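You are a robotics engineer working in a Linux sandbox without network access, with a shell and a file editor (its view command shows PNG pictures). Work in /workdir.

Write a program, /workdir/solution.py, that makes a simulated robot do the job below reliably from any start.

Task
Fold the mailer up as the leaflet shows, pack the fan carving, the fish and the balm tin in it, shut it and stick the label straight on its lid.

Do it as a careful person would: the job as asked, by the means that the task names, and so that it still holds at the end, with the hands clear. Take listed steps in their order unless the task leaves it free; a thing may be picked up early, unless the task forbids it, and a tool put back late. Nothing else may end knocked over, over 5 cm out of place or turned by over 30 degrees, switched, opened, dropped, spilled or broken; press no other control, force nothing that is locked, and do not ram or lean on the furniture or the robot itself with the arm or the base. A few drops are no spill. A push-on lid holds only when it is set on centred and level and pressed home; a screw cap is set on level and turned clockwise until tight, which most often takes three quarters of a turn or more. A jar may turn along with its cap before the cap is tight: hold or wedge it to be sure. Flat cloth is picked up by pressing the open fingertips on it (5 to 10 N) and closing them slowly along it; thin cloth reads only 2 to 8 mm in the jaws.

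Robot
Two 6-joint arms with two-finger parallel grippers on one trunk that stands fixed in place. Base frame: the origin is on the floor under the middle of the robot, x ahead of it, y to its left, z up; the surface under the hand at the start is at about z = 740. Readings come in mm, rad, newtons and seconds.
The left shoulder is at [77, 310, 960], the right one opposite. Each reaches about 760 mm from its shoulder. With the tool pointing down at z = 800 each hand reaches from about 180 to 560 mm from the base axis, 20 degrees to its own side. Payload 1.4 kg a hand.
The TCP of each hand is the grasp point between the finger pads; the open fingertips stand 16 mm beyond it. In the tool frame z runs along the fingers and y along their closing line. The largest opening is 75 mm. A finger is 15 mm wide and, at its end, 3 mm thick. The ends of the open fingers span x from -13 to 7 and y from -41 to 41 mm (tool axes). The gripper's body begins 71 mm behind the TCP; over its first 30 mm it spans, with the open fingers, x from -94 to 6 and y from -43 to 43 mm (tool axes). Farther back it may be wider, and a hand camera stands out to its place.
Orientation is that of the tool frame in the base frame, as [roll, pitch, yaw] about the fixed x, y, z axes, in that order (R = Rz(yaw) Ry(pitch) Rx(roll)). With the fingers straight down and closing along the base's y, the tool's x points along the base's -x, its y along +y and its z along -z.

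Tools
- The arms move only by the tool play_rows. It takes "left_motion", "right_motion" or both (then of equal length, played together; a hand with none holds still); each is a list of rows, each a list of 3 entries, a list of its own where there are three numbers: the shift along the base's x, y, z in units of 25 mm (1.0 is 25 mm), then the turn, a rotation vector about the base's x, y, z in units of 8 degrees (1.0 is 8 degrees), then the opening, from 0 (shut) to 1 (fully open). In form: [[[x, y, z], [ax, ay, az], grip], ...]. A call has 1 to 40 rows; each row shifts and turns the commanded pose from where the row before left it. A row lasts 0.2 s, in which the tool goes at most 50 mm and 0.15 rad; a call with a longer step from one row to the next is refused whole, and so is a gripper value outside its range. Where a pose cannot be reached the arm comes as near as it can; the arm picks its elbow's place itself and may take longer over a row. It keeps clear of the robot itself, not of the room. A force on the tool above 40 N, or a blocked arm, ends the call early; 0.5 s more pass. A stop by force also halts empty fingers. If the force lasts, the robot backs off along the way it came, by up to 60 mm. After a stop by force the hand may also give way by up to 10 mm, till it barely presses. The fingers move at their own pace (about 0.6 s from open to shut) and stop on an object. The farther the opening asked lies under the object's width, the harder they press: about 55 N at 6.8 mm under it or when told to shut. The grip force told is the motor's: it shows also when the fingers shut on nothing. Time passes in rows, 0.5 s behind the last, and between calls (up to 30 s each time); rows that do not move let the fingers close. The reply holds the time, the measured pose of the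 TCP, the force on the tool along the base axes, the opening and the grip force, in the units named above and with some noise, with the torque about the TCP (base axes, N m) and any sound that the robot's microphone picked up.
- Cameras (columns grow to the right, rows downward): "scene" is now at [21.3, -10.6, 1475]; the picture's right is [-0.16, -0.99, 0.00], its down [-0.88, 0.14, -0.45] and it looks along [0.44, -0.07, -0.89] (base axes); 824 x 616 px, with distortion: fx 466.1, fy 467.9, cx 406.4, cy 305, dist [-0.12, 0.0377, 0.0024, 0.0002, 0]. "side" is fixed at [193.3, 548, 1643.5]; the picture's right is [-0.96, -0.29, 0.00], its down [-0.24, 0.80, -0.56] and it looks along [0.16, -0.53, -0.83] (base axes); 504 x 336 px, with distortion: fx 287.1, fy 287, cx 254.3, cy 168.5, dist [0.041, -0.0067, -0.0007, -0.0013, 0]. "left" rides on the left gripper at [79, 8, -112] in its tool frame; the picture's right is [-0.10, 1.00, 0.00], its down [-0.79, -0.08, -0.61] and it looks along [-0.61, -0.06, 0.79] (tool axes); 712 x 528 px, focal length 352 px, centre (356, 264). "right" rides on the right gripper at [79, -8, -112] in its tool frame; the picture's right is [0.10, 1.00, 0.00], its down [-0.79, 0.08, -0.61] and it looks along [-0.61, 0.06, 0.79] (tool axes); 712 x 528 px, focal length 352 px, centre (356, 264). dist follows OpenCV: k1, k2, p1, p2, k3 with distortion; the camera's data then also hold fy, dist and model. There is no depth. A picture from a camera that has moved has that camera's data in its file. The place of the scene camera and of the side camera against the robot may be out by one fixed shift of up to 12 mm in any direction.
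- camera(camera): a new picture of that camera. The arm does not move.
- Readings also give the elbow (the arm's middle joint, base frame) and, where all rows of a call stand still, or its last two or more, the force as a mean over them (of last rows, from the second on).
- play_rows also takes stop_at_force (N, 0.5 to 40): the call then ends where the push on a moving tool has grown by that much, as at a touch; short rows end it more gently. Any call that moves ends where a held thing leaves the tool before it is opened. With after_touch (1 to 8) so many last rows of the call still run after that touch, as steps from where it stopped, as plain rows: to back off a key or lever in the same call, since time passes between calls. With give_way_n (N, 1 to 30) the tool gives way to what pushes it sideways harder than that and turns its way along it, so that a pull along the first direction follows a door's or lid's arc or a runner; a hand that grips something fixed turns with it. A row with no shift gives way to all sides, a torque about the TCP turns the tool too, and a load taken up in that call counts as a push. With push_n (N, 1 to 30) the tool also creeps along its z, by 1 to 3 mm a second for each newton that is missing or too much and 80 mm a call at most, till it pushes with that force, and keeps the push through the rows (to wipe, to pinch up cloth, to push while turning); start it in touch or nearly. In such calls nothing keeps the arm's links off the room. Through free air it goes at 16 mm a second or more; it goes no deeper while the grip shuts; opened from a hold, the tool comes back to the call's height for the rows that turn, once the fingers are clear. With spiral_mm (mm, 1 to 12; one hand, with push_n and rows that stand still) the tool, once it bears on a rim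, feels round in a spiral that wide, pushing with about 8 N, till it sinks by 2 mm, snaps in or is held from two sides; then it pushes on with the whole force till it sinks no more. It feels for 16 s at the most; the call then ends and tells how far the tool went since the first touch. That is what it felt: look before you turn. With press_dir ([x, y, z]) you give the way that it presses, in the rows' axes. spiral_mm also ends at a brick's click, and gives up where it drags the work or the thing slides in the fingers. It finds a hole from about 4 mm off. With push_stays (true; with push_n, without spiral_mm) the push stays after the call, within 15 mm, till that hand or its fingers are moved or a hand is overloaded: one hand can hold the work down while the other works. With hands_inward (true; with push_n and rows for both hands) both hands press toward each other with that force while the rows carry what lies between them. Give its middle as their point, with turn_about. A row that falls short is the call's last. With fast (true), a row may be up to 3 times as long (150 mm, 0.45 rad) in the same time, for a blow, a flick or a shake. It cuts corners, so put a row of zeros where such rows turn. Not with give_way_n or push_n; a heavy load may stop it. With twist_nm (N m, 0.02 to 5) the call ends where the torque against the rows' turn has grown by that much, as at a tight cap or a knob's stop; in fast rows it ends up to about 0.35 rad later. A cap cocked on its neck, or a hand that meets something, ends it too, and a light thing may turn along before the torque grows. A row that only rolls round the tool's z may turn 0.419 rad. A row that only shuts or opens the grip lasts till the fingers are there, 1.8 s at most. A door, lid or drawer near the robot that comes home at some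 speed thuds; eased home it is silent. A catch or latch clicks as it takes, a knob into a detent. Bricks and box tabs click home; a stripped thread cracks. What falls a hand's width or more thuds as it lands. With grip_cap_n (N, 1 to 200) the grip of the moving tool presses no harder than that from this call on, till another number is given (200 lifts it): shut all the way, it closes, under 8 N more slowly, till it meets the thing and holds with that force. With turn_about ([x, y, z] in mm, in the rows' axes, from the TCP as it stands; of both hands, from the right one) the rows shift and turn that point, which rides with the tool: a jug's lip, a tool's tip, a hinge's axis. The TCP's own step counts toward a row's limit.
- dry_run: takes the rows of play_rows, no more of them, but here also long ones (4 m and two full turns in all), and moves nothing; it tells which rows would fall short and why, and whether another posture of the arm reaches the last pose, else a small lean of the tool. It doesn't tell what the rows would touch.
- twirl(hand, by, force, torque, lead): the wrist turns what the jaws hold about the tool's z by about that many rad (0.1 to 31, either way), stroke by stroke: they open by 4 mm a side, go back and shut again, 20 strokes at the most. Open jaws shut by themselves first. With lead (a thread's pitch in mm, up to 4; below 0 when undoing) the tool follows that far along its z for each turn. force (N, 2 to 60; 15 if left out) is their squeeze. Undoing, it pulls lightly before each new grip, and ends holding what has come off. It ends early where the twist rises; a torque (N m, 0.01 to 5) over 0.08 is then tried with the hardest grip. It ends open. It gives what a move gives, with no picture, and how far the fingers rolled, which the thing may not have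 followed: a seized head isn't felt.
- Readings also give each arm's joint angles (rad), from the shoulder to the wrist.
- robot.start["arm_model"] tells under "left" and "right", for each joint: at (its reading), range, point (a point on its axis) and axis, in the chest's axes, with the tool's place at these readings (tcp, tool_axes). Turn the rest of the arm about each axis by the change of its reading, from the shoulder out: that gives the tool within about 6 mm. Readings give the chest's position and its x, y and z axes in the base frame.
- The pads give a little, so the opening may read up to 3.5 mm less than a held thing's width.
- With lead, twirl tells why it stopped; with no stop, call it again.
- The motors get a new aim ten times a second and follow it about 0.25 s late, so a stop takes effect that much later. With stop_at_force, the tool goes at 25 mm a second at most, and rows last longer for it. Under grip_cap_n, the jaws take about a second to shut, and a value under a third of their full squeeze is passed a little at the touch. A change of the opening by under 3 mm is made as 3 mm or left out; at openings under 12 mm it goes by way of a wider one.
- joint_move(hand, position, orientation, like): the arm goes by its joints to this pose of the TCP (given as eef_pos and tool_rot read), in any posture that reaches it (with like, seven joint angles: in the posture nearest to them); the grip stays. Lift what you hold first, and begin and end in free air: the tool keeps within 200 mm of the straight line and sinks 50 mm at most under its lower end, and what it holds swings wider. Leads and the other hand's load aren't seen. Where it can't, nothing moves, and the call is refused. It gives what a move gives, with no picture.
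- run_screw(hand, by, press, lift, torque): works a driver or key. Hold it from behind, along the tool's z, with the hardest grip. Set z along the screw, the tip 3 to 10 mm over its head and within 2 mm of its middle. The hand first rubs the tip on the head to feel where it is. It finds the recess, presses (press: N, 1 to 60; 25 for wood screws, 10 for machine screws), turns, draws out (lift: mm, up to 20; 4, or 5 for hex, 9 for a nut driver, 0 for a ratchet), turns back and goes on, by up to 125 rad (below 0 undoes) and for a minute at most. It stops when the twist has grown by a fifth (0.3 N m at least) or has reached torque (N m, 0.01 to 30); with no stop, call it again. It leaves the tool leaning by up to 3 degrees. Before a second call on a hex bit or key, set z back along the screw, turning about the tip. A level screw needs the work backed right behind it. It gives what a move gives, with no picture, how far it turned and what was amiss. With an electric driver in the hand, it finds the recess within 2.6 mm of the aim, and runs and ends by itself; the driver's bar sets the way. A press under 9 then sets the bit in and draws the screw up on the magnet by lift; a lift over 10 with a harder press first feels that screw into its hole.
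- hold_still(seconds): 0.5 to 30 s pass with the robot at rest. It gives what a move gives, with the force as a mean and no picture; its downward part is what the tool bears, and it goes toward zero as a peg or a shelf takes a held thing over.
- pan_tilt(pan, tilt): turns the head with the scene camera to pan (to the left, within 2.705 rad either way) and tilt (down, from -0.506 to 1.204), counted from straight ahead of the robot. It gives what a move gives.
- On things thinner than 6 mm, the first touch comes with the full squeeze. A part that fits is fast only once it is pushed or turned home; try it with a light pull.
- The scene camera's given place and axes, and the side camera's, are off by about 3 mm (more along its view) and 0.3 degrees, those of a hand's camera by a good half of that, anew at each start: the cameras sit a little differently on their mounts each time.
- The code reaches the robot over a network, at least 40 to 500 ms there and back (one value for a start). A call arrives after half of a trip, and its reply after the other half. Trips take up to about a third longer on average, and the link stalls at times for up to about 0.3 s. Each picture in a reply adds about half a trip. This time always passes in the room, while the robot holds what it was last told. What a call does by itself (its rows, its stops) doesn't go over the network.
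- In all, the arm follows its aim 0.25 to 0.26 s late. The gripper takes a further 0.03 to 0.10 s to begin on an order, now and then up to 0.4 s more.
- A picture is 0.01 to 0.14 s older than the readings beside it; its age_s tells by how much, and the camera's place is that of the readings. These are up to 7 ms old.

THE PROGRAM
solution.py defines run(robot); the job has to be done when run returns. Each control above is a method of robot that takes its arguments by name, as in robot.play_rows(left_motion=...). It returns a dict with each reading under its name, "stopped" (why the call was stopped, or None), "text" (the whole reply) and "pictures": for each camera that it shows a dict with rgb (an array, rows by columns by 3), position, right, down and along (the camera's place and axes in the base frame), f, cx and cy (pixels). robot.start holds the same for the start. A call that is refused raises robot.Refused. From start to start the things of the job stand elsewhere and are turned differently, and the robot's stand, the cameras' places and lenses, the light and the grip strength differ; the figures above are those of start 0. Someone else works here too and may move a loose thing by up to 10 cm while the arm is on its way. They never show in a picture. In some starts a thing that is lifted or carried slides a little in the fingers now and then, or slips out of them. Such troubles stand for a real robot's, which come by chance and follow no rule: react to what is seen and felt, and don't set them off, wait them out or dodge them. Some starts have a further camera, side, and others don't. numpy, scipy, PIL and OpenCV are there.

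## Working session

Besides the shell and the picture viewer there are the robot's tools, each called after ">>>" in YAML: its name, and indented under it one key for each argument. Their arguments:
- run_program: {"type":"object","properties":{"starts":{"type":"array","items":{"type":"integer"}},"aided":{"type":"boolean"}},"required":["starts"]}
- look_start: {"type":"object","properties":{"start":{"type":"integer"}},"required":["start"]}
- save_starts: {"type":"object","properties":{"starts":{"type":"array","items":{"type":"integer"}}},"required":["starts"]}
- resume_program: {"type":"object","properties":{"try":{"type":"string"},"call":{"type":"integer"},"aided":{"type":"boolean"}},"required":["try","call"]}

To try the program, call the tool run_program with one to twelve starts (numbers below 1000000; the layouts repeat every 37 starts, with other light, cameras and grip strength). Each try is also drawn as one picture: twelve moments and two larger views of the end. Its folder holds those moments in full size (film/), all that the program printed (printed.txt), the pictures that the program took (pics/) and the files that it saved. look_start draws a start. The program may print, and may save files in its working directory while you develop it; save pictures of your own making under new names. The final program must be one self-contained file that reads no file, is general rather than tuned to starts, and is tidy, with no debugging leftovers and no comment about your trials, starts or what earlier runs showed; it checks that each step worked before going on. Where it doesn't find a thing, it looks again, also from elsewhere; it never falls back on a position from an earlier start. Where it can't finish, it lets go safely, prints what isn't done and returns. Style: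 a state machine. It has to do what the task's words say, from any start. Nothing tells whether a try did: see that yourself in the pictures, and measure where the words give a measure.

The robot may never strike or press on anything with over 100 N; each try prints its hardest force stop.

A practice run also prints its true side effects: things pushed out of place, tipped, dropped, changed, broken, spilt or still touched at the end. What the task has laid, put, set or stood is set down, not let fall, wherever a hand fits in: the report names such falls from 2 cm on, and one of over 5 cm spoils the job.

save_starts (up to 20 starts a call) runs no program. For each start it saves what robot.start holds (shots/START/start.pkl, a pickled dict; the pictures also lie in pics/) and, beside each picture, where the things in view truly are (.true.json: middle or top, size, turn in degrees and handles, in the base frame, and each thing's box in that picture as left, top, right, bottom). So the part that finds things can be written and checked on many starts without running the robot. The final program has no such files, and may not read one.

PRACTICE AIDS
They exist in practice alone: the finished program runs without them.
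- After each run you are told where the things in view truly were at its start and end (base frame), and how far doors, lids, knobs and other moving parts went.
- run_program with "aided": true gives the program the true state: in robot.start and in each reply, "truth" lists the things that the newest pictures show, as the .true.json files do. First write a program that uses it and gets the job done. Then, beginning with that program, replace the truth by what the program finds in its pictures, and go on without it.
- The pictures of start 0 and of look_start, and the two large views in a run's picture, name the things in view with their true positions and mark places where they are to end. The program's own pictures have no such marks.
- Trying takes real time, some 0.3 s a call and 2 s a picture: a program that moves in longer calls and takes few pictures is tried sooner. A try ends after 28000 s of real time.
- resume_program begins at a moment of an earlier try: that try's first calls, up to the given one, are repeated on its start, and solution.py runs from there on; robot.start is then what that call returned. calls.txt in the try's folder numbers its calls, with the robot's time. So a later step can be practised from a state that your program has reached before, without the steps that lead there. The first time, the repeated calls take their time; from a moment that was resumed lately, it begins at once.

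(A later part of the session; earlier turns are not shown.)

```bash
cd /workdir && ls && wc -l src/*.py dev/*.py && cat src/a_geom.py src/b_arm.py
```

```text
dev
l.sh
m.py
mk.py
o.sh
old
pics
runs
shots
sm.sh
solution.py
src
start0
tool_sheet.py
   120 src/a_geom.py
   264 src/b_arm.py
   152 src/c_flat.py
    38 src/d_box.py
   194 src/e_sight.py
   255 src/f_moves.py
   101 src/g_lid.py
    83 src/g_pack.py
   452 src/h_job.py
    54 dev/bot1.py
   105 dev/bot2.py
    20 dev/cam.py
    29 dev/data.py
   190 dev/debug.py
    26 dev/e1.py
    22 dev/e2.py
    28 dev/e3.py
    38 dev/fake.py
    59 dev/flat.py
     1 dev/full.py
    40 dev/kin.py
    39 dev/lib0.py
    10 dev/off.py
   112 dev/p1.py
    15 dev/reach.py
    14 dev/replay.py
    17 dev/tipforce.py
    23 dev/v1.py
    24 dev/v2.py
    29 dev/v3.py
    25 dev/x1.py
    30 dev/x2.py
    22 dev/x3.py
    24 dev/x4.py
    25 dev/x5.py
    28 dev/x6.py
    30 dev/x7.py
    21 dev/x8.py
  2759 total
"""Fold a roll-end mailer, pack three goods in it, shut it and label it.

Lengths are in mm, angles in degrees, forces in newtons. Heights count from the table top.
The mailer's frame has its origin in the middle of its floor, u toward the lid, v to the left.
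"""
import re
from contextlib import suppress
from copy import copy
from itertools import product

import cv2
import numpy as np
from scipy.optimize import least_squares
from scipy.spatial import cKDTree
from scipy.spatial.transform import Rotation
from scipy.special import erf

TABLE = 740.0
CARD = 2.8


class Failed(Exception):
    """A step did not have its effect."""


# ---------------------------------------------------------------- geometry

def turn(vector):
    """Rotation matrix of a rotation vector in degrees."""
    return cv2.Rodrigues(np.radians(np.asarray(vector, float)))[0]


def turn_of(matrix):
    """Rotation vector in degrees of a rotation matrix."""
    return np.degrees(Rotation.from_matrix(matrix).as_rotvec())


def sin(angle):
    return np.sin(np.radians(angle))


def cos(angle):
    return np.cos(np.radians(angle))


def unit(vectors):
    return vectors / (np.linalg.norm(vectors, axis=-1, keepdims=True) + 1e-12)


def shade_of(rgb):
    return np.log(rgb[..., :2].astype(np.float32).mean(-1) + 8)


class Frame:
    """A place and a turn on the table."""

    def __init__(self, x=0.0, y=0.0, yaw=0.0):
        self.x, self.y, self.yaw = x, y, yaw
        self.origin = np.array([x, y, TABLE])
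        self.axes = turn([0, 0, yaw])

    def world(self, points):
        return np.asarray(points, float) @ self.axes.T + self.origin

    def local(self, points):
        return (np.asarray(points, float) - self.origin) @ self.axes

    def moved(self, du, dv, dyaw):
        frame = Frame(*self.world([du, dv, 0])[:2], self.yaw + dyaw)
        frame.origin, frame.axes = self.world([du, dv, 0]), self.axes @ turn([0, 0, dyaw])
        return frame

    def sloped(self, height, angle):
        """This frame raised off the table, with u running downhill."""
        frame = copy(self)
        frame.origin, frame.axes = self.world([0, 0, height]), self.axes @ turn([0, angle, 0])
        return frame

    def near(self, other, distance, angle):
        return np.linalg.norm(self.origin - other.origin) < distance and abs(self.yaw - other.yaw) < angle


class View:
    """A picture with its camera."""

    def __init__(self, picture):
        self.rgb = picture['rgb']
        self.place = np.array(picture['position'], float)
        left, _, right = np.linalg.svd(np.c_[picture['right'], picture['down'], picture['along']])
        self.axes = left @ right
        self.lens = np.array([[picture['f'], 0, picture['cx']],
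                              [0, picture.get('fy', picture['f']), picture['cy']], [0, 0, 1.0]])
        self.dist = np.array(picture.get('dist', np.zeros(5)), float)
        self.shade = shade_of(self.rgb)

    def project(self, points):
        seen = (np.asarray(points, float) - self.place) @ self.axes
        depth = np.maximum(seen[..., 2], 1e-3)
        x, y = seen[..., 0] / depth, seen[..., 1] / depth
        k1, k2, p1, p2, k3 = self.dist
        r = np.minimum(x * x + y * y, 4)
        radial = 1 + r * (k1 + r * (k2 + r * k3))
        bent = np.stack([x * radial + 2 * p1 * x * y + p2 * (r + 2 * x * x),
                         y * radial + p1 * (r + 2 * y * y) + 2 * p2 * x * y], -1)
        return bent * self.lens[[0, 1], [0, 1]] + self.lens[:2, 2]

    def read(self, image, points):
        """Values of a float image at points in space; NaN outside the picture."""
        pixels = np.clip(self.project(points), -1e4, 1e4).astype(np.float32)
        flat = pixels.reshape(len(pixels), -1, 2)
        values = cv2.remap(image, flat[..., 0], flat[..., 1], cv2.INTER_LINEAR,
                           borderValue=(np.nan,) * 4)
        return values.reshape(pixels.shape[:-1] + image.shape[2:])

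    def plan(self, image, frame, half, cell, height):
        """The image laid on a level square round a frame: rows run along u, columns along v."""
        steps = np.arange(-half, half + cell / 2, cell)
        grid = np.stack(np.meshgrid(steps, steps, [height], indexing='ij'), -1)[:, :, 0]
        return self.read(image, frame.world(grid))


# ---------------------------------------------------------------- arms

DOWN = np.diag([-1.0, 1, -1])
FLANGE = np.array([[0, 0, 1.0], [0, 1, 0], [-1, 0, 0]])
WRIST_TO_TCP = np.array([166.3, 0, -44])
FINGERTIP = np.array([-2, 0, 16.0])
FINGERTIP_HALF_WIDTH = 7.5
LOWEST = np.array([-147, -88, -88, -88, -88, -118.0])
HIGHEST = np.array([147, 118, 85, 88, 88, 118.0])
STRETCHED = -55
FRICTION_LAG = np.array([0.06, 0.2, 0.18, 0.55, 0.52, 0.55])
ROWS_LATE = np.array([0, 0, 0, 0.45, 0.45, 0.45])
STIFFNESS = np.radians([350, 350, 400, 30, 22, 20]) * 1000
WIDEST = 75.0
INNER, MIDDLE, OUTER = 1, 0, -1


class Chain:
    """Kinematics of one arm, with the joint offsets and the base shift that its readings lack."""

    def __init__(self, side):
        self.base = np.array([60, 300.0 * side, 960])
        self.offsets, self.shift, self.tip = np.zeros(6), np.zeros(3), FINGERTIP.copy()

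    def links(self, joints):
        """Joint places, joint axes, TCP and tool axes as the robot reckons them."""
        place, axes, places, spins = self.base, np.eye(3), [], []
        reaches = (0, 0, 0), (20, 0, 0), (0, 0, 264), (245, 0, 60), (74, 0, 0), (0, 0, 0)
        for reach, axis, angle in zip(reaches, (2, 1, 1, 1, 2, 0), joints):
            place = place + axes @ reach
            places.append(place)
            spins.append(axes[:, axis])
            axes = axes @ turn(np.eye(3)[axis] * angle)
        return np.array(places), np.array(spins), place + axes @ WRIST_TO_TCP, axes @ FLANGE

    def solve(self, tcp, axes):
        """Joint angles for a TCP pose as the robot reckons it."""
        last = axes @ FLANGE.T
        wrist = tcp - last @ WRIST_TO_TCP - self.base
        swing = np.arctan2(wrist[1], wrist[0])
        m = turn([0, 0, -np.degrees(swing)]) @ last
        dip = (np.arctan2(-m[2, 0], m[0, 0]) + 2) % (2 * np.pi) - 2
        out, up = np.hypot(*wrist[:2]) - 20 - 74 * np.cos(dip), wrist[2] + 74 * np.sin(dip)
        upper, fore = 264, np.hypot(245, 60)
        bend = np.arccos(np.clip((out**2 + up**2 - upper**2 - fore**2) / (2 * upper * fore), -1, 1))
        shoulder = np.arctan2(out, up) - np.arctan2(fore * np.sin(bend), upper + fore * np.cos(bend))
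        elbow = bend - np.arctan2(245, 60)
        return np.degrees([swing, shoulder, elbow, dip - shoulder - elbow,
                           np.arcsin(np.clip(m[1, 0], -1, 1)), np.arctan2(-m[1, 2], m[1, 1])])

    def true_tcp(self, joints):
        tcp, axes = self.links(joints + self.offsets)[2:]
        return tcp + self.shift, axes

    def joints_for(self, tip, axes):
        return self.solve(tip - axes @ self.tip - self.shift, axes) - self.offsets

    def leaned(self, joints, angle):
        """Joints that keep the fingertips where they are, with the wrist tipped away from the trunk."""
        tcp, axes = self.true_tcp(joints)
        return self.joints_for(tcp + axes @ self.tip, turn([0, angle, 0]) @ axes)

    def give(self, joints, force):
        """How far the soft joints yield when the fingertips push with a force."""
        places, spins, tcp, axes = self.links(joints)
        return np.cross(spins, tcp + axes @ self.tip - places) @ force / STIFFNESS


def rows_for(plans, lean):
    """The rows that play the steps of one hand or of both."""
    rows = {hand.name + '_motion': [] for hand in plans}
    for strides in zip(*[hand.strides(steps, lean) for hand, steps in plans.items()]):
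        parts = 1 + int(max(max(np.linalg.norm(shift) / 49, np.linalg.norm(spin) / 8.4) for shift, spin, _ in strides))
        for own, (shift, spin, grip) in zip(rows.values(), strides):
            own += [[list(shift / parts / 25), list(spin / parts / 8), grip]] * parts
    return rows


class Hand:
    """One arm, moved by stances. A stance is given in a frame, alike for both hands:

    u, w, z  the working point; w counts toward the hand's own side
    finger   which point that is: the INNER or OUTER finger's tip, or the MIDDLE between them
    heading  turn from +u toward the other hand's side
    roll     lean of the fingers toward the inner finger
    pitch    lean of the fingers toward the heading
    gap      opening
    push     force (u, w, z) that the working point is to exert
    """

    KEYS = 'u', 'w', 'z', 'finger', 'heading', 'roll', 'pitch', 'gap', 'push'
    PLAIN = dict(finger=MIDDLE, heading=0, roll=0, pitch=0, gap=0, push=np.zeros(3))

    def __init__(self, robot, name, reply):
        self.robot, self.name = robot, name
        self.side = 1 if name == 'left' else -1
        self.mirror = np.array([1, self.side, 1])
        self.chain = Chain(self.side)
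        self.frame, self.stance, self.other, self.clicks = Frame(), None, None, 0
        self.parked = self.laden = self.surveyed = False
        self.take(reply)
        self.rest_here()
        self.asked_gap, self.asked_force = min(self.gap, WIDEST), np.zeros(3)

    def take(self, reply):
        """Note the readings of a reply."""
        self.reply = reply
        self.tcp = np.array(reply[self.name + '_eef_pos'], float)
        self.axes = Rotation.from_euler('xyz', reply[self.name + '_tool_rot']).as_matrix()
        self.joints = self.chain.solve(self.tcp, self.axes)
        self.gap = reply[self.name + '_finger_gap']
        self.force = np.array(reply[self.name + '_wrist_force'], float)

    def rest_here(self):
        self.command, self.wanted, self.lead = (self.tcp, self.axes), self.joints, np.zeros(6)

    def to_finger(self, axes, finger, gap):
        """From the middle of the fingertips to the working point, at the height of its lower corner."""
        return axes[:, 1] * -self.side * finger * gap / 2 - [0, 0, FINGERTIP_HALF_WIDTH * abs(axes[2, 0])]

    def joints_at(self, frame, stance):
        """Joints for a stance; the tool leans away from it where a joint would meet its limit."""
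        axes = (frame.axes @ turn([0, 0, -self.side * stance['heading']])
                @ turn([-self.side * stance['roll'], 0, 0]) @ turn([0, -stance['pitch'], 0]) @ DOWN)
        point = frame.world(self.mirror * [stance['u'], stance['w'], stance['z']])
        low, high = LOWEST + 3 - np.minimum(self.chain.offsets, 0), HIGHEST - 3 - np.maximum(self.chain.offsets, 0)
        for _ in range(80):
            joints = self.chain.joints_for(point - self.to_finger(axes, stance['finger'], stance['gap']), axes)
            excess = (joints - np.clip(joints, low, high))[3:]
            excess[0] += np.clip(0.2 * (STRETCHED - joints[2]), 0, 2)
            if np.abs(excess).max() < 0.05:
                break
            axes = turn(-0.7 * excess @ self.chain.links(joints)[1][3:]) @ axes
        return joints

    def step(self, frame, stance):
        return self.joints_at(frame, stance), stance['gap'], frame.axes @ (self.mirror * stance['push'])

    def where(self):
        """Where the working point has got to, as (u, w, z)."""
        tcp, axes = self.chain.true_tcp(self.joints)
        point = tcp + axes @ self.chain.tip + self.to_finger(axes, self.stance['finger'], self.gap)
        return self.frame.local(point) * self.mirror

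    def miss(self):
        return self.where() - [self.stance[key] for key in 'uwz']

    def strides(self, steps, lean):
        """Shift, turn and grip for each (joints, gap, force) step, leading by friction, lateness and give."""
        if lean:
            steps = [(self.chain.leaned(joints, lean), gap, force) for joints, gap, force in steps]
        for (joints, self.asked_gap, self.asked_force), (coming, _, _) in zip(steps, steps[1:] + steps[-1:]):
            self.lead = np.clip(self.lead + 8 * (joints - self.wanted), -FRICTION_LAG, FRICTION_LAG)
            self.wanted, self.parked = joints, False
            led = joints + self.lead + ROWS_LATE * (coming - joints) + self.chain.give(joints, self.asked_force)
            old, self.command = self.command, self.chain.links(np.clip(led, LOWEST + 0.5, HIGHEST - 0.5))[2:]
            yield (self.command[0] - old[0], turn_of(self.command[1] @ old[1].T),
                   float(np.clip(self.asked_gap / WIDEST, 0, 1)))

    def can_play(self, plans, lean=0):
        rows = rows_for({copy(hand): steps for hand, steps in plans.items()}, lean)
        return 'short by' not in self.robot.dry_run(**rows)['text']

    def reaches(self, **change):
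        return self.can_play({self: [self.step(self.frame, {**self.stance, **change})]})

    def play(self, steps, other_steps=(), **options):
        """Run steps, with as many of the other hand if given; the wrists lean away from the trunk if they must."""
        other = self.other
        while steps:
            plans = {hand: own[:30] for hand, own in ((self, steps), (other, other_steps)) if own}
            lean = next((lean for lean in (0, 3, 6, 10, 15) if self.can_play(plans, lean)), None)
            if lean is None:
                raise Failed(f'a move is out of the {self.name} arm\'s reach')
            reply = self.robot.play_rows(**rows_for(plans, lean), **options)
            self.clicks += (reply.get('heard') or '').count('click')
            stop, done, standing, pushing = reply['stopped'], 30, other.wanted, other.asked_force
            for hand in self, other:
                hand.take(reply)
                if stop:
                    hand.rest_here()
            if stop:
                # A flap that parts from the fingers stops a call just as a lost load does.
                if 'left the tool' not in stop or any(hand.laden and hand.name + ' hand' in stop
                                                      for hand in (self, other)):
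                    raise Failed(stop)
                done = min(int(re.search(r'row (\d+)|$', stop)[1] or 1), len(steps) - 1)
                if pushing.any() and not other_steps:
                    other.play([(other.joints + (standing - other.joints) * share, other.asked_gap, pushing * share)
                                for share in np.linspace(0.2, 1, 8)])
            steps, other_steps = steps[done:], other_steps[done:]

    def sweep(self, changes, speed=25, settle=0, **options):
        """Go straight from stance to stance, each given by what changes; speed in mm a row."""
        steps, old = [], self.stance
        for change in changes:
            new = {**old, **change}
            way = np.linalg.norm([new[key] - old[key] for key in 'uwz'])
            swing = np.linalg.norm([new[key] - old[key] for key in ('heading', 'roll', 'pitch')])
            jaws = abs(new['gap'] * new['finger'] - old['gap'] * old['finger'])
            count = int(np.ceil(max(max(way, 3 * swing) / change.get('speed', speed), swing / 7, jaws / 12, 1)))
            for share in np.arange(1, count + 1) / count:
                stance = {key: np.multiply(old[key], 1 - share) + np.multiply(new[key], share)
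                          for key in self.KEYS}
                steps.append(self.step(self.frame, stance))
            old = new
        self.play(steps + steps[-1:] * settle, **options)
        self.stance = {key: old[key] for key in self.KEYS}

    def go(self, speed=25, settle=0, **change):
        self.sweep([change], speed, settle)

    def fly(self, frame, **stance):
        """Go by the joints, through free air, to a stance in a frame."""
        stance = {**self.PLAIN, **stance}
        start, way = self.wanted, self.joints_at(frame, stance) - self.wanted
        count = int(np.abs(way * [1.6, 1.6, 1.6, 1, 1, 1]).max() / 7) + 1
        shares = np.r_[np.arange(1, count), count - 0.3, count] / count
        self.play([(start + way * share, stance['gap'], np.zeros(3)) for share in shares])
        self.frame, self.stance = frame, stance

    def refer(self, frame):
        """Give the present stance in another frame."""
        point = self.frame.world(self.mirror * [self.stance[key] for key in 'uwz'])
        u, w, _ = frame.local(point) * self.mirror
        heading = self.stance['heading'] + self.side * ((frame.yaw - self.frame.yaw + 180) % 360 - 180)
        self.frame, self.stance = frame, dict(self.stance, u=u, w=w, heading=heading)

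    def carry(self, frame, both=False, speed=12):
        """Keep the stance, or those of both hands, while its frame moves to another place."""
        old, new = [np.array([each.x, each.y, each.yaw]) for each in (self.frame, frame)]
        count = int(np.linalg.norm((new - old) * [1, 1, 3]) / speed) + 1
        frames = [Frame(*(old + (new - old) * share)) for share in np.arange(1, count + 1) / count]
        hands = (self, self.other)[:1 + both]
        self.play(*[[hand.step(each, hand.stance) for each in frames] for hand in hands])
        for hand in hands:
            hand.frame = frame

    def park(self):
        if not self.parked:
            self.fly(Frame(), u=300, w=450, z=180, heading=-20, gap=self.asked_gap)
            self.parked = True

    def take_stance(self):
        """Make the pose that the hand has got to its stance."""
        self.rest_here()
        angles = Rotation.from_matrix(self.chain.true_tcp(self.joints)[1] @ DOWN).as_euler('ZXY', degrees=True)
        heading, roll, pitch = -angles * [self.side, self.side, 1]
        self.frame, self.stance = Frame(), dict(self.PLAIN, heading=heading, roll=roll, pitch=pitch, gap=self.gap)
        self.stance.update(zip('uwz', self.where()))

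    def look(self):
        """A picture of the hand's camera, placed where it truly is."""
        view = View(self.robot.camera(camera=self.name)['pictures'][self.name])
        view.mount = self.axes.T @ (view.place - self.tcp), self.axes.T @ view.axes
        view.joints = self.joints
        self.place_view(view)
        return view

    def place_view(self, view):
        tcp, axes = self.chain.true_tcp(view.joints)
        view.place, view.axes = tcp + axes @ view.mount[0], axes @ view.mount[1]
```

```bash
cd /workdir && cat src/c_flat.py src/d_box.py src/e_sight.py
```

```text
# ---------------------------------------------------------------- the flat blank

OUTLINE = [(322, 0), (322, 63), (319.3, 73), (312, 80.3), (302, 83), (255, 83), (255, 88),
           (247.3, 88), (225, 150.8), (187.5, 150.8), (165, 135), (149, 118), (140.3, 103),
           (137, 88.5), (133, 95), (129.5, 129.5), (116, 152.5), (63, 152.5), (63, 173), (59, 173),
           (56.5, 250), (-56.5, 250), (-59, 173), (-63, 173), (-63, 152.5), (-116, 152.5),
           (-129.5, 129.5), (-132, 96), (-134.5, 96), (-134.5, 12)]
CREASES = [((61.5, 0), (61.5, 92)), ((-61.5, 0), (-61.5, 92)), ((134.6, 0), (134.6, 84)),
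           ((254.4, 0), (254.4, 80)), ((-15, 98.2), (15, 98.2)), ((68, 95), (128, 95)),
           ((-68, 95), (-128, 95)), ((142, 87.3), (244, 87.3))]


def blank_marks(spacing=12):
    """Points on the blank's outline and creases, their normals, and which are creases."""
    marks = []
    for crease, lines in enumerate((zip(OUTLINE, OUTLINE[1:]), CREASES)):
        for start, end in np.array(list(lines), float):
            along = unit(end - start)
            count = int(np.linalg.norm(end - start) / spacing + 0.3)
            for index in range(count):
                u, v = start + (end - start) * (index + 0.5) / count
                if not (v > 249 and 16 < abs(u) < 49):
                    marks += [(u, v * side, CARD, along[1], -along[0] * side, 0, crease)
                              for side in (1, -1)]
    marks = np.array(marks)
    return marks[:, :3], marks[:, 3:6], marks[:, 6] > 0


MARKS, NORMALS, IS_CREASE = blank_marks()


def search_blank(view, near, reach, swing, cell=2.0, blur=1.2):
    """The frame, within reach and swing of another, where the blank's outline fits best."""
    rim, span = int(350 / cell), int(reach / cell)
    plan = cv2.GaussianBlur(view.plan(view.shade, near, (rim + span) * cell, cell, CARD), (0, 0), blur)
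    slope = np.nan_to_num(np.stack(np.gradient(plan)))
    slope /= np.hypot(*slope) + 0.02
    best = -np.inf, None
    for yaw in np.arange(-swing, swing + 0.1, 1.0):
        axes = turn([0, 0, yaw])
        cells = np.rint(MARKS[~IS_CREASE] @ axes.T / cell).astype(int) + rim
        score = np.zeros((2 * span + 1,) * 2, np.float32)
        for (row, column, _), (du, dv, _) in zip(cells, (NORMALS[~IS_CREASE] @ axes.T).tolist()):
            patch = slope[:, row:row + 2 * span + 1, column:column + 2 * span + 1]
            score += du * patch[0] + dv * patch[1]
        if score.max() > best[0]:
            row, column = np.unravel_index(score.argmax(), score.shape)
            best = score.max(), near.moved((row - span) * cell, (column - span) * cell, yaw)
    return best[1]


def match_marks(view, frame, reach):
    """Marks of the blank found within reach: their places, their pixels, their normals there."""
    points, normals = frame.world(MARKS), NORMALS @ frame.axes.T
    alongs = np.cross([0, 0, 1], normals)
    sight = view.place - points
    rim_seen = np.maximum((sight * normals).sum(1) / sight[:, 2] * CARD, 0)
    window, across = np.arange(-6, 6.1, 0.5), np.arange(-reach - 6, reach + 6.1, 0.5)
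    strips = (points[:, None, None] + across[:, None, None] * normals[:, None, None]
              + np.linspace(-5, 5, 9)[:, None] * alongs[:, None, None])
    profiles = view.read(view.shade, strips).mean(2)
    pixels = view.project(points)
    crossing = unit(view.project(points + alongs) - pixels)[:, ::-1] * [1, -1]
    scale = np.abs(((view.project(points + normals) - pixels) * crossing).sum(1))
    usable = np.isfinite(profiles).all(1) & (sight @ view.axes[:, 2] < -20) & (scale > 0.33)
    found, shifts = [], []
    for index in np.flatnonzero(usable):
        blur = 1.27 / scale[index]
        if IS_CREASE[index]:
            model = -0.12 * np.exp(-window**2 / (8 + blur**2))
        else:
            model = 0.5 * erf((window - rim_seen[index]) / blur) - 0.4 * erf(window / blur)
        model -= model.mean()
        cuts = np.lib.stride_tricks.sliding_window_view(profiles[index], len(window))
        cuts = cuts - cuts.mean(1, keepdims=True)
        fit = cuts @ unit(model) / np.sqrt((cuts**2).sum(1) + 0.1 * model @ model)
        top = fit.argmax()
        if fit[top] > 0.55 and 0 < top < len(fit) - 1:
            before, peak, after = fit[top - 1:top + 2]
            found.append(index)
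            shifts.append((top + 0.5 * (before - after) / (before - 2 * peak + after)) / 2 - reach)
    seen = points[found] + normals[found] * np.array(shifts)[:, None]
    return points[found], view.project(seen), crossing[found]


def mark_errors(view, matches):
    points, pixels, crossing = matches
    return ((view.project(points) - pixels) * crossing).sum(1)


def settle_view(view, frame, reaches, looseness):
    """Move a view's camera until it sees the blank at the frame; give the marks that agree."""
    place, axes, change = view.place, view.axes, np.zeros(6)

    def errors(change, matches):
        shift, spin = np.split(change * looseness, 2)
        view.place = frame.origin + shift + turn([0, 0, spin[2]]) @ (place - frame.origin)
        view.axes = turn(spin) @ axes
        return np.r_[mark_errors(view, matches), change * 0.5]

    for reach in reaches:
        matches = match_marks(view, frame, reach)
        for loss, scale in ('soft_l1', 0.5), ('cauchy', reach / 6):
            change = least_squares(errors, change, loss=loss, f_scale=scale, args=(matches,)).x
        agree = np.abs(errors(change, matches)[:-6]) < 1
    return [part[agree] for part in matches]


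def carry_view(view, seen, true):
    """Move a view's camera along the table so that what it saw at one frame lies at another."""
    view.place, view.axes = true.world(seen.local(view.place)), true.axes @ seen.axes.T @ view.axes


def see_fingertips(view):
    """How far, in tool axes, the shut fingertips lie beside the place that the camera's data give them."""
    place, axes = view.mount
    corner = (FINGERTIP + [FINGERTIP_HALF_WIDTH, 0, 0] - place) @ axes
    expected = (view.lens @ corner / corner[2])[:2]
    column, row = np.rint(expected).astype(int) - 20
    patch = view.rgb[row:row + 45, column:column + 41, :2].mean(2)
    dark = patch < (np.median(patch[:10]) + np.median(patch[-3:, 17:24])) / 2
    top = len(dark) - np.argmax(dark[::-1].sum(1) < 6)
    seen = column + np.nonzero(dark[top:top + 4])[1].mean(), row + top
    return axes[:, :2] @ (seen - expected) * corner[2] / view.lens[0, 0]


def hide_shut_fingers(view, side):
    outline = np.array([(354, 203), (375, 245), (455, 345), (460, 385), (522, 385), (522, 528),
                        (150, 528), (150, 398), (240, 398), (255, 325), (335, 245)])
    outline = (outline - (356, 264)) * (-side, 1) * view.lens[0, 0] / 352 + view.lens[:2, 2]
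    mask = cv2.fillPoly(np.zeros(view.shade.shape, np.uint8), [outline.astype(np.int32)], 1)
    view.shade[cv2.dilate(mask, np.ones((17, 17))) > 0] = np.nan


def fit_arm(hand, sightings):
    """Set the arm's joint offsets and base shift so that its camera's sightings agree."""
    chain = hand.chain

    def errors(values):
        chain.offsets, chain.shift = values[:6], values[6:]
        misses = [values / [3, 3, 3, 5, 5, 6, 15, 15, 10]]
        for view, place, axes in sightings:
            hand.place_view(view)
            ahead = [0, 0, 170]
            misses += [view.place + view.axes @ ahead - place - axes @ ahead,
                       3 * turn_of(view.axes @ axes.T)]
        return np.concatenate(misses)

    result = least_squares(errors, np.r_[chain.offsets, chain.shift], loss='soft_l1')
    return np.linalg.norm(errors(result.x)[9:].reshape(-1, 6), axis=1)



# ---------------------------------------------------------------- the mailer with its folds

def make_panels():
    """Each panel's parent, the way from its hinge to its free edge, the hinge's distance, its outline."""
    def both(half):
        return half + [(u, -v) for u, v in half[::-1]]

    panels = {
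        'floor': (None, (1, 0), 0, both([(-61.5, 98.2), (61.5, 98.2)])),
        'front': ('floor', (-1, 0), 61.5, both([(-61.5, 95), (-134.5, 95)])),
        'back': ('floor', (1, 0), 61.5, both([(61.5, 95), (134.6, 95)])),
        'lid': ('back', (1, 0), 134.6, both([(134.6, 87.3), (254.4, 87.3)])),
        'tuck': ('lid', (1, 0), 254.4, both([(254.4, 83), (302, 83), (316, 77), (322, 63)]))}
    ear = [(64.5, 95), (64.5, 152.5), (116, 152.5), (129.5, 129.5), (132, 95)]
    wing = [(137, 87.3), (140.3, 103), (149, 118), (165, 135), (187.5, 150.8), (225, 150.8), (247.3, 87.3)]
    for hand, side in ('left ', 1), ('right ', -1):
        for name, parent, outline in (
                ('front ear', 'front', [(-u, v) for u, v in ear]), ('back ear', 'back', ear), ('wing', 'lid', wing),
                ('outer', 'floor', [(-63, 98.2), (-63, 171.3), (63, 171.3), (63, 98.2)]),
                ('top', hand + 'outer', [(-59, 171.3), (-59, 178.2), (59, 178.2), (59, 171.3)]),
                ('inner', hand + 'top', [(-59, 178.2), (-56.5, 250), (56.5, 250), (59, 178.2)])):
            panels[hand + name] = parent, (0, side), outline[0][1], [(u, v * side) for u, v in outline]
    return panels


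PANELS = make_panels()


def fold(frame, angles):
    """Each panel's axes and origin when the mailer lies at a frame, folded by these angles."""
    poses = {None: (frame.axes, frame.origin + [0, 0, CARD / 2])}
    for name, (parent, (du, dv), distance, _) in PANELS.items():
        axes, origin = poses[parent]
        hinge, bent = np.array([du, dv, 0]) * distance, axes @ turn(np.array([dv, -du, 0]) * angles.get(name, 0))
        poses[name] = bent, origin + (axes - bent) @ hinge
    return poses


def make_edges(spacing=8):
    """Points on the mailer's edges and hinges, their steps along them and their panels; each panel's borders."""
    points, steps, owners, borders = [], [], [], []
    for index, (name, (_, _, _, outline)) in enumerate(PANELS.items()):
        corners = np.array(outline, float)
        ways = np.roll(corners, -1, 0) - corners
        for corner, way in zip(corners, ways):
            count = int(np.linalg.norm(way) / spacing + 0.5)
            for point in corner + way * (np.arange(count)[:, None] + 0.5) / count:
                if all(parent != name or point @ out < hinge - 0.5 for parent, out, hinge, _ in PANELS.values()):
                    points.append([*point, 0])
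                    steps.append([*way / count, 0])
                    owners.append(index)
        outward = unit(ways[:, ::-1] * [1, -1])
        outward *= np.sign(((corners - corners.mean(0)) * outward).sum(1))[:, None]
        borders.append(np.resize(np.c_[outward, (corners * outward).sum(1)], (8, 3)))
    return np.array(points), np.array(steps), np.array(owners), np.array(borders).transpose(0, 2, 1)


EDGE_POINTS, EDGE_STEPS, EDGE_PANELS, BORDERS = make_edges()
WAYS = 12


def visible_edges(frame, angles, eye):
    """The edge points, with their steps, that the mailer itself does not hide from an eye."""
    axes, origins = map(np.array, zip(*list(fold(frame, angles).values())[1:]))
    points = np.einsum('nij,nj->ni', axes[EDGE_PANELS], EDGE_POINTS) + origins[EDGE_PANELS]
    steps = np.einsum('nij,nj->ni', axes[EDGE_PANELS], EDGE_STEPS)
    local, rays = (points - origins[:, None]) @ axes, unit(eye - points) @ axes
    reach = -local[..., 2] / (rays[..., 2] + 1e-9)
    crossing = local[..., :2] + rays[..., :2] * reach[..., None]
    shown = ~((crossing @ BORDERS[:, :2] < BORDERS[:, 2:]).all(2) & (reach > 2)).any(0)
    return points[shown], steps[shown]


def warmth(rgb):
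    """How much redder than blue colours are; card and wood are warm, the arms are not."""
    logs = np.log(rgb.astype(np.float32) + 4)
    return logs[..., 0] - logs[..., 2]


class Edges:
    """For each pixel of a view and each direction: how much speaks for an edge or a crease of the card there."""

    def __init__(self, view, frame, shrink=1):
        self.view, self.frame, self.shrink = view, frame, shrink
        rgb = cv2.resize(view.rgb.astype(np.float32), None, None, 1 / shrink, 1 / shrink, cv2.INTER_AREA)
        shade = shade_of(rgb)
        card_warmth, card_shade = [np.nanpercentile(view.plan(image, frame.moved(60, 0, 0), 170, 8, 0), 65)
                                   for image in (warmth(view.rgb), view.shade)]
        warm = cv2.GaussianBlur(warmth(rgb), (0, 0), 1) > card_warmth - 0.3
        gripper = cv2.erode(np.float32(~warm & (shade < card_shade)), np.ones((2, 2)))
        warm = cv2.dilate(np.float32(warm), np.ones((5, 5))) * (1 - cv2.dilate(gripper, np.ones((8, 8)), anchor=(3, 3)))
        rows, columns = np.mgrid[-6:7, -6:7]
        energies = []
        for angle in np.arange(WAYS) * 180 / WAYS:
            along, across = columns * cos(angle) + rows * sin(angle), rows * cos(angle) - columns * sin(angle)
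            bell = np.exp(-across**2 / 2 - along**2 / 14)
            step, line = across * bell, (np.average(across**2, weights=bell) - across**2) * bell
            energies.append(sum(cv2.filter2D(shade, -1, 2 * kernel / np.abs(kernel).sum())**2
                                for kernel in (step, line)))
        floor = 0.025**2 + 0.6 * np.mean(energies, 0)
        self.maps = np.concatenate([
            (np.minimum(energy / (floor + 1.6 * cv2.GaussianBlur(energy, (0, 0), 2.5)), 1) - 0.25) * warm
            for energy in energies])
        self.size = np.array(shade.shape[::-1])

    def pixels(self, points):
        return (self.view.project(points) + 0.5) / self.shrink - 0.5

    def sample(self, angles):
        """The visible edge points, their directions in the picture and their weights."""
        points, steps = visible_edges(self.frame, angles, self.view.place)
        pixels = self.pixels(points)
        strides = self.pixels(points + steps) - pixels
        lengths, directions = np.linalg.norm(strides, axis=1), unit(strides)
        one, other = cKDTree(pixels).query_pairs(5, output_type='ndarray').T
        apart = pixels[one] - pixels[other]
        along = (apart * directions[one]).sum(1)
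        overlap = (np.exp((along**2 - (apart**2).sum(1)) / 4) * (1 - np.abs(along) / 5)
                   * (directions[one] * directions[other]).sum(1)**8)
        lengths = np.minimum(lengths / 5, 1)
        crowd = lengths + sum(np.bincount(a, overlap * lengths[b], len(points)) for a, b in ((one, other), (other, one)))
        ways = np.rint(np.arctan2(strides[:, 1], strides[:, 0]) / np.pi * WAYS) % WAYS
        return points, ways, lengths / np.maximum(crowd, 1)

    def support(self, pixels, ways):
        """The evidence at pixels, given as one row for each edge point."""
        inside = ((pixels > 1) & (pixels < self.size - 2)).all(2)
        rows = pixels[..., 1] + (ways * self.size[1])[:, None].astype(np.float32)
        return inside * cv2.remap(self.maps, pixels[..., 0], rows, cv2.INTER_LINEAR)

    def score(self, angles):
        points, ways, weights = self.sample(angles)
        return weights @ self.support(self.pixels(points)[:, None].astype(np.float32), ways)[:, 0]

    def search(self, angles, reach, cell, swing):
        """Move the frame to the best fit within reach and swing; give the share of the edges that agree."""
        frame, best = self.frame, -np.inf
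        points, ways, weights = self.sample(angles)
        shifts = np.arange(-reach, reach + cell / 2, cell)
        shifts = np.stack(np.meshgrid(shifts, shifts, [1]), -1).reshape(-1, 3).astype(np.float32)
        for yaw in np.linspace(-swing, swing, 2 * int(swing / cell * 2.5) + 1):
            turned = frame.moved(0, 0, yaw).world(frame.local(points))
            pixels = self.pixels(turned)
            slopes = [self.pixels(turned + axis) - pixels for axis in frame.axes.T[:2]]
            support = self.support(shifts @ np.stack([*slopes, pixels], 1).astype(np.float32), ways)
            scores = weights @ support
            top = scores.argmax()
            if scores[top] > best:
                best, seen = scores[top], weights @ (support[:, top] != 0)
                self.frame = frame.moved(*shifts[top, :2].tolist(), yaw)
        return best / (seen + 20)

    def refine(self, angles):
        """Fit the frame closely, letting the walls stand a little off their angles; give the share that agrees."""
        eased = dict(angles)
        for step in 1.5, 1, 0.5:
            for name in angles:
                if angles[name] > 10 and not name.endswith(('ear', 'top')):
                    eased.update(fit_hinges([self], eased, {name: eased[name] + step * np.arange(-4, 5)}))
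            share = self.search(eased, 4 * step, 0.5 * step, step)
        return share

    def locate(self, angles):
        """Find the mailer near the frame, or else farther off."""
        finds = []
        for reach, cell, swing in (18, 1.5, 5), (120, 3, 33):
            self.search(angles, reach, cell, swing)
            finds.append((self.refine(angles), self.frame))
            if finds[0][0] > 0.31:
                break
        share, self.frame = max(finds, key=lambda find: find[0])
        if share < 0.2:
            raise Failed('the mailer is not in sight')


def fit_hinges(sights, angles, choices):
    """The angles of some hinges, out of the choices for each, that agree best with the sights."""
    def merit(trial):
        change = sum(abs(angle - angles[name]) for name, angle in trial.items())
        return sum(edges.score({**angles, **trial}) for edges in sights) - min(change / 10, 0.5)

    return max((dict(zip(choices, values)) for values in product(*choices.values())), key=merit)


# ---------------------------------------------------------------- the goods and the label

BOARD, FEEDER = 9.0, 75.0
# Each thing's tint against that of the table, the height of its outline, and that outline.
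LOOKS = {
    'fan carving': ((0.11, -0.13, -0.95), 9, [(-27, 0), (-10, 48), (4, 43), (16, 31), (24, 16), (27, 0),
                                              (24, -16), (16, -31), (4, -43), (-10, -48)]),
    'fish': ((0.39, 0.2, -0.3), 9, [(0, -46), (11, -36), (17, -15), (13, 5), (6, 21), (14, 40), (14, 46),
                                    (-14, 46), (-14, 40), (-6, 21), (-13, 5), (-17, -15), (-11, -36)]),
    'balm tin': ((-0.58, -0.05, -0.85), 16, [(22 * cos(angle), 22 * sin(angle)) for angle in range(0, 360, 15)]),
    'label': ((-0.15, -0.25, 0.3), 0, [(-45, -30), (-45, 30), (45, 30), (45, -30)])}


def tints(view, near):
    """Redness, yellowness and shade of each pixel, against those of the table round a frame."""
    logs = np.log(cv2.GaussianBlur(view.rgb.astype(np.float32), (0, 0), 0.7) + 4)
    image = np.dstack([logs[..., :2] - logs[..., 1:], logs[..., :2].mean(2)])
    table = view.plan(image, Frame(near.x, near.y), 200, 5, 0).reshape(-1, 3)
    table = table[table[:, :2].sum(1) > np.nanpercentile(table[:, :2].sum(1), 80) - 0.2]
    return image - np.median(table[table[:, 2] >= np.median(table[:, 2])], 0)


def match_thing(view, name, near, ground, reach, swing):
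    """How well a thing on a ground is seen within reach and swing of a frame, and its frame."""
    tint, height, outline = LOOKS[name]
    swing = 0 if name == 'balm tin' else swing
    likeness = 1 / (1 + (((tints(view, near) - tint) / (0.14, 0.13, 0.55))**2).sum(2)**2).astype(np.float32)
    for cell, step in (2, 5), (0.5, 0.5):
        rim, span = int(68 / cell), int(reach / cell)
        plan = np.nan_to_num(view.plan(likeness, near, (rim + span) * cell, cell, ground + height), nan=0.3)
        finds = []
        for yaw in np.arange(-swing, swing + 0.1, step):
            corners = (np.array(outline) @ turn([0, 0, yaw])[:2, :2].T / cell + rim)[:, ::-1]
            shape = cv2.fillPoly(np.zeros((2 * rim + 1,) * 2, np.float32), [np.int32(corners * 16)], 1, shift=4)
            kernel = np.subtract(*[cv2.GaussianBlur(shape, (0, 0), blur / cell) for blur in (1.5, 5)])
            _, score, _, (column, row) = cv2.minMaxLoc(cv2.matchTemplate(plan, kernel, cv2.TM_CCORR))
            finds.append((score / kernel.clip(0).sum(), (row - span) * cell, (column - span) * cell, yaw))
        score, *change = max(finds)
        near, reach, swing = near.moved(*change), 4, min(swing, 5)
    return score, near


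def see_thing(view, name, near, ground, reach, swing):
    """The frame of a thing, or None where it is not seen."""
    score, frame = match_thing(view, name, near, ground, reach, swing)
    return frame if score > (0.45 if name == 'label' else 0.22) else None
```

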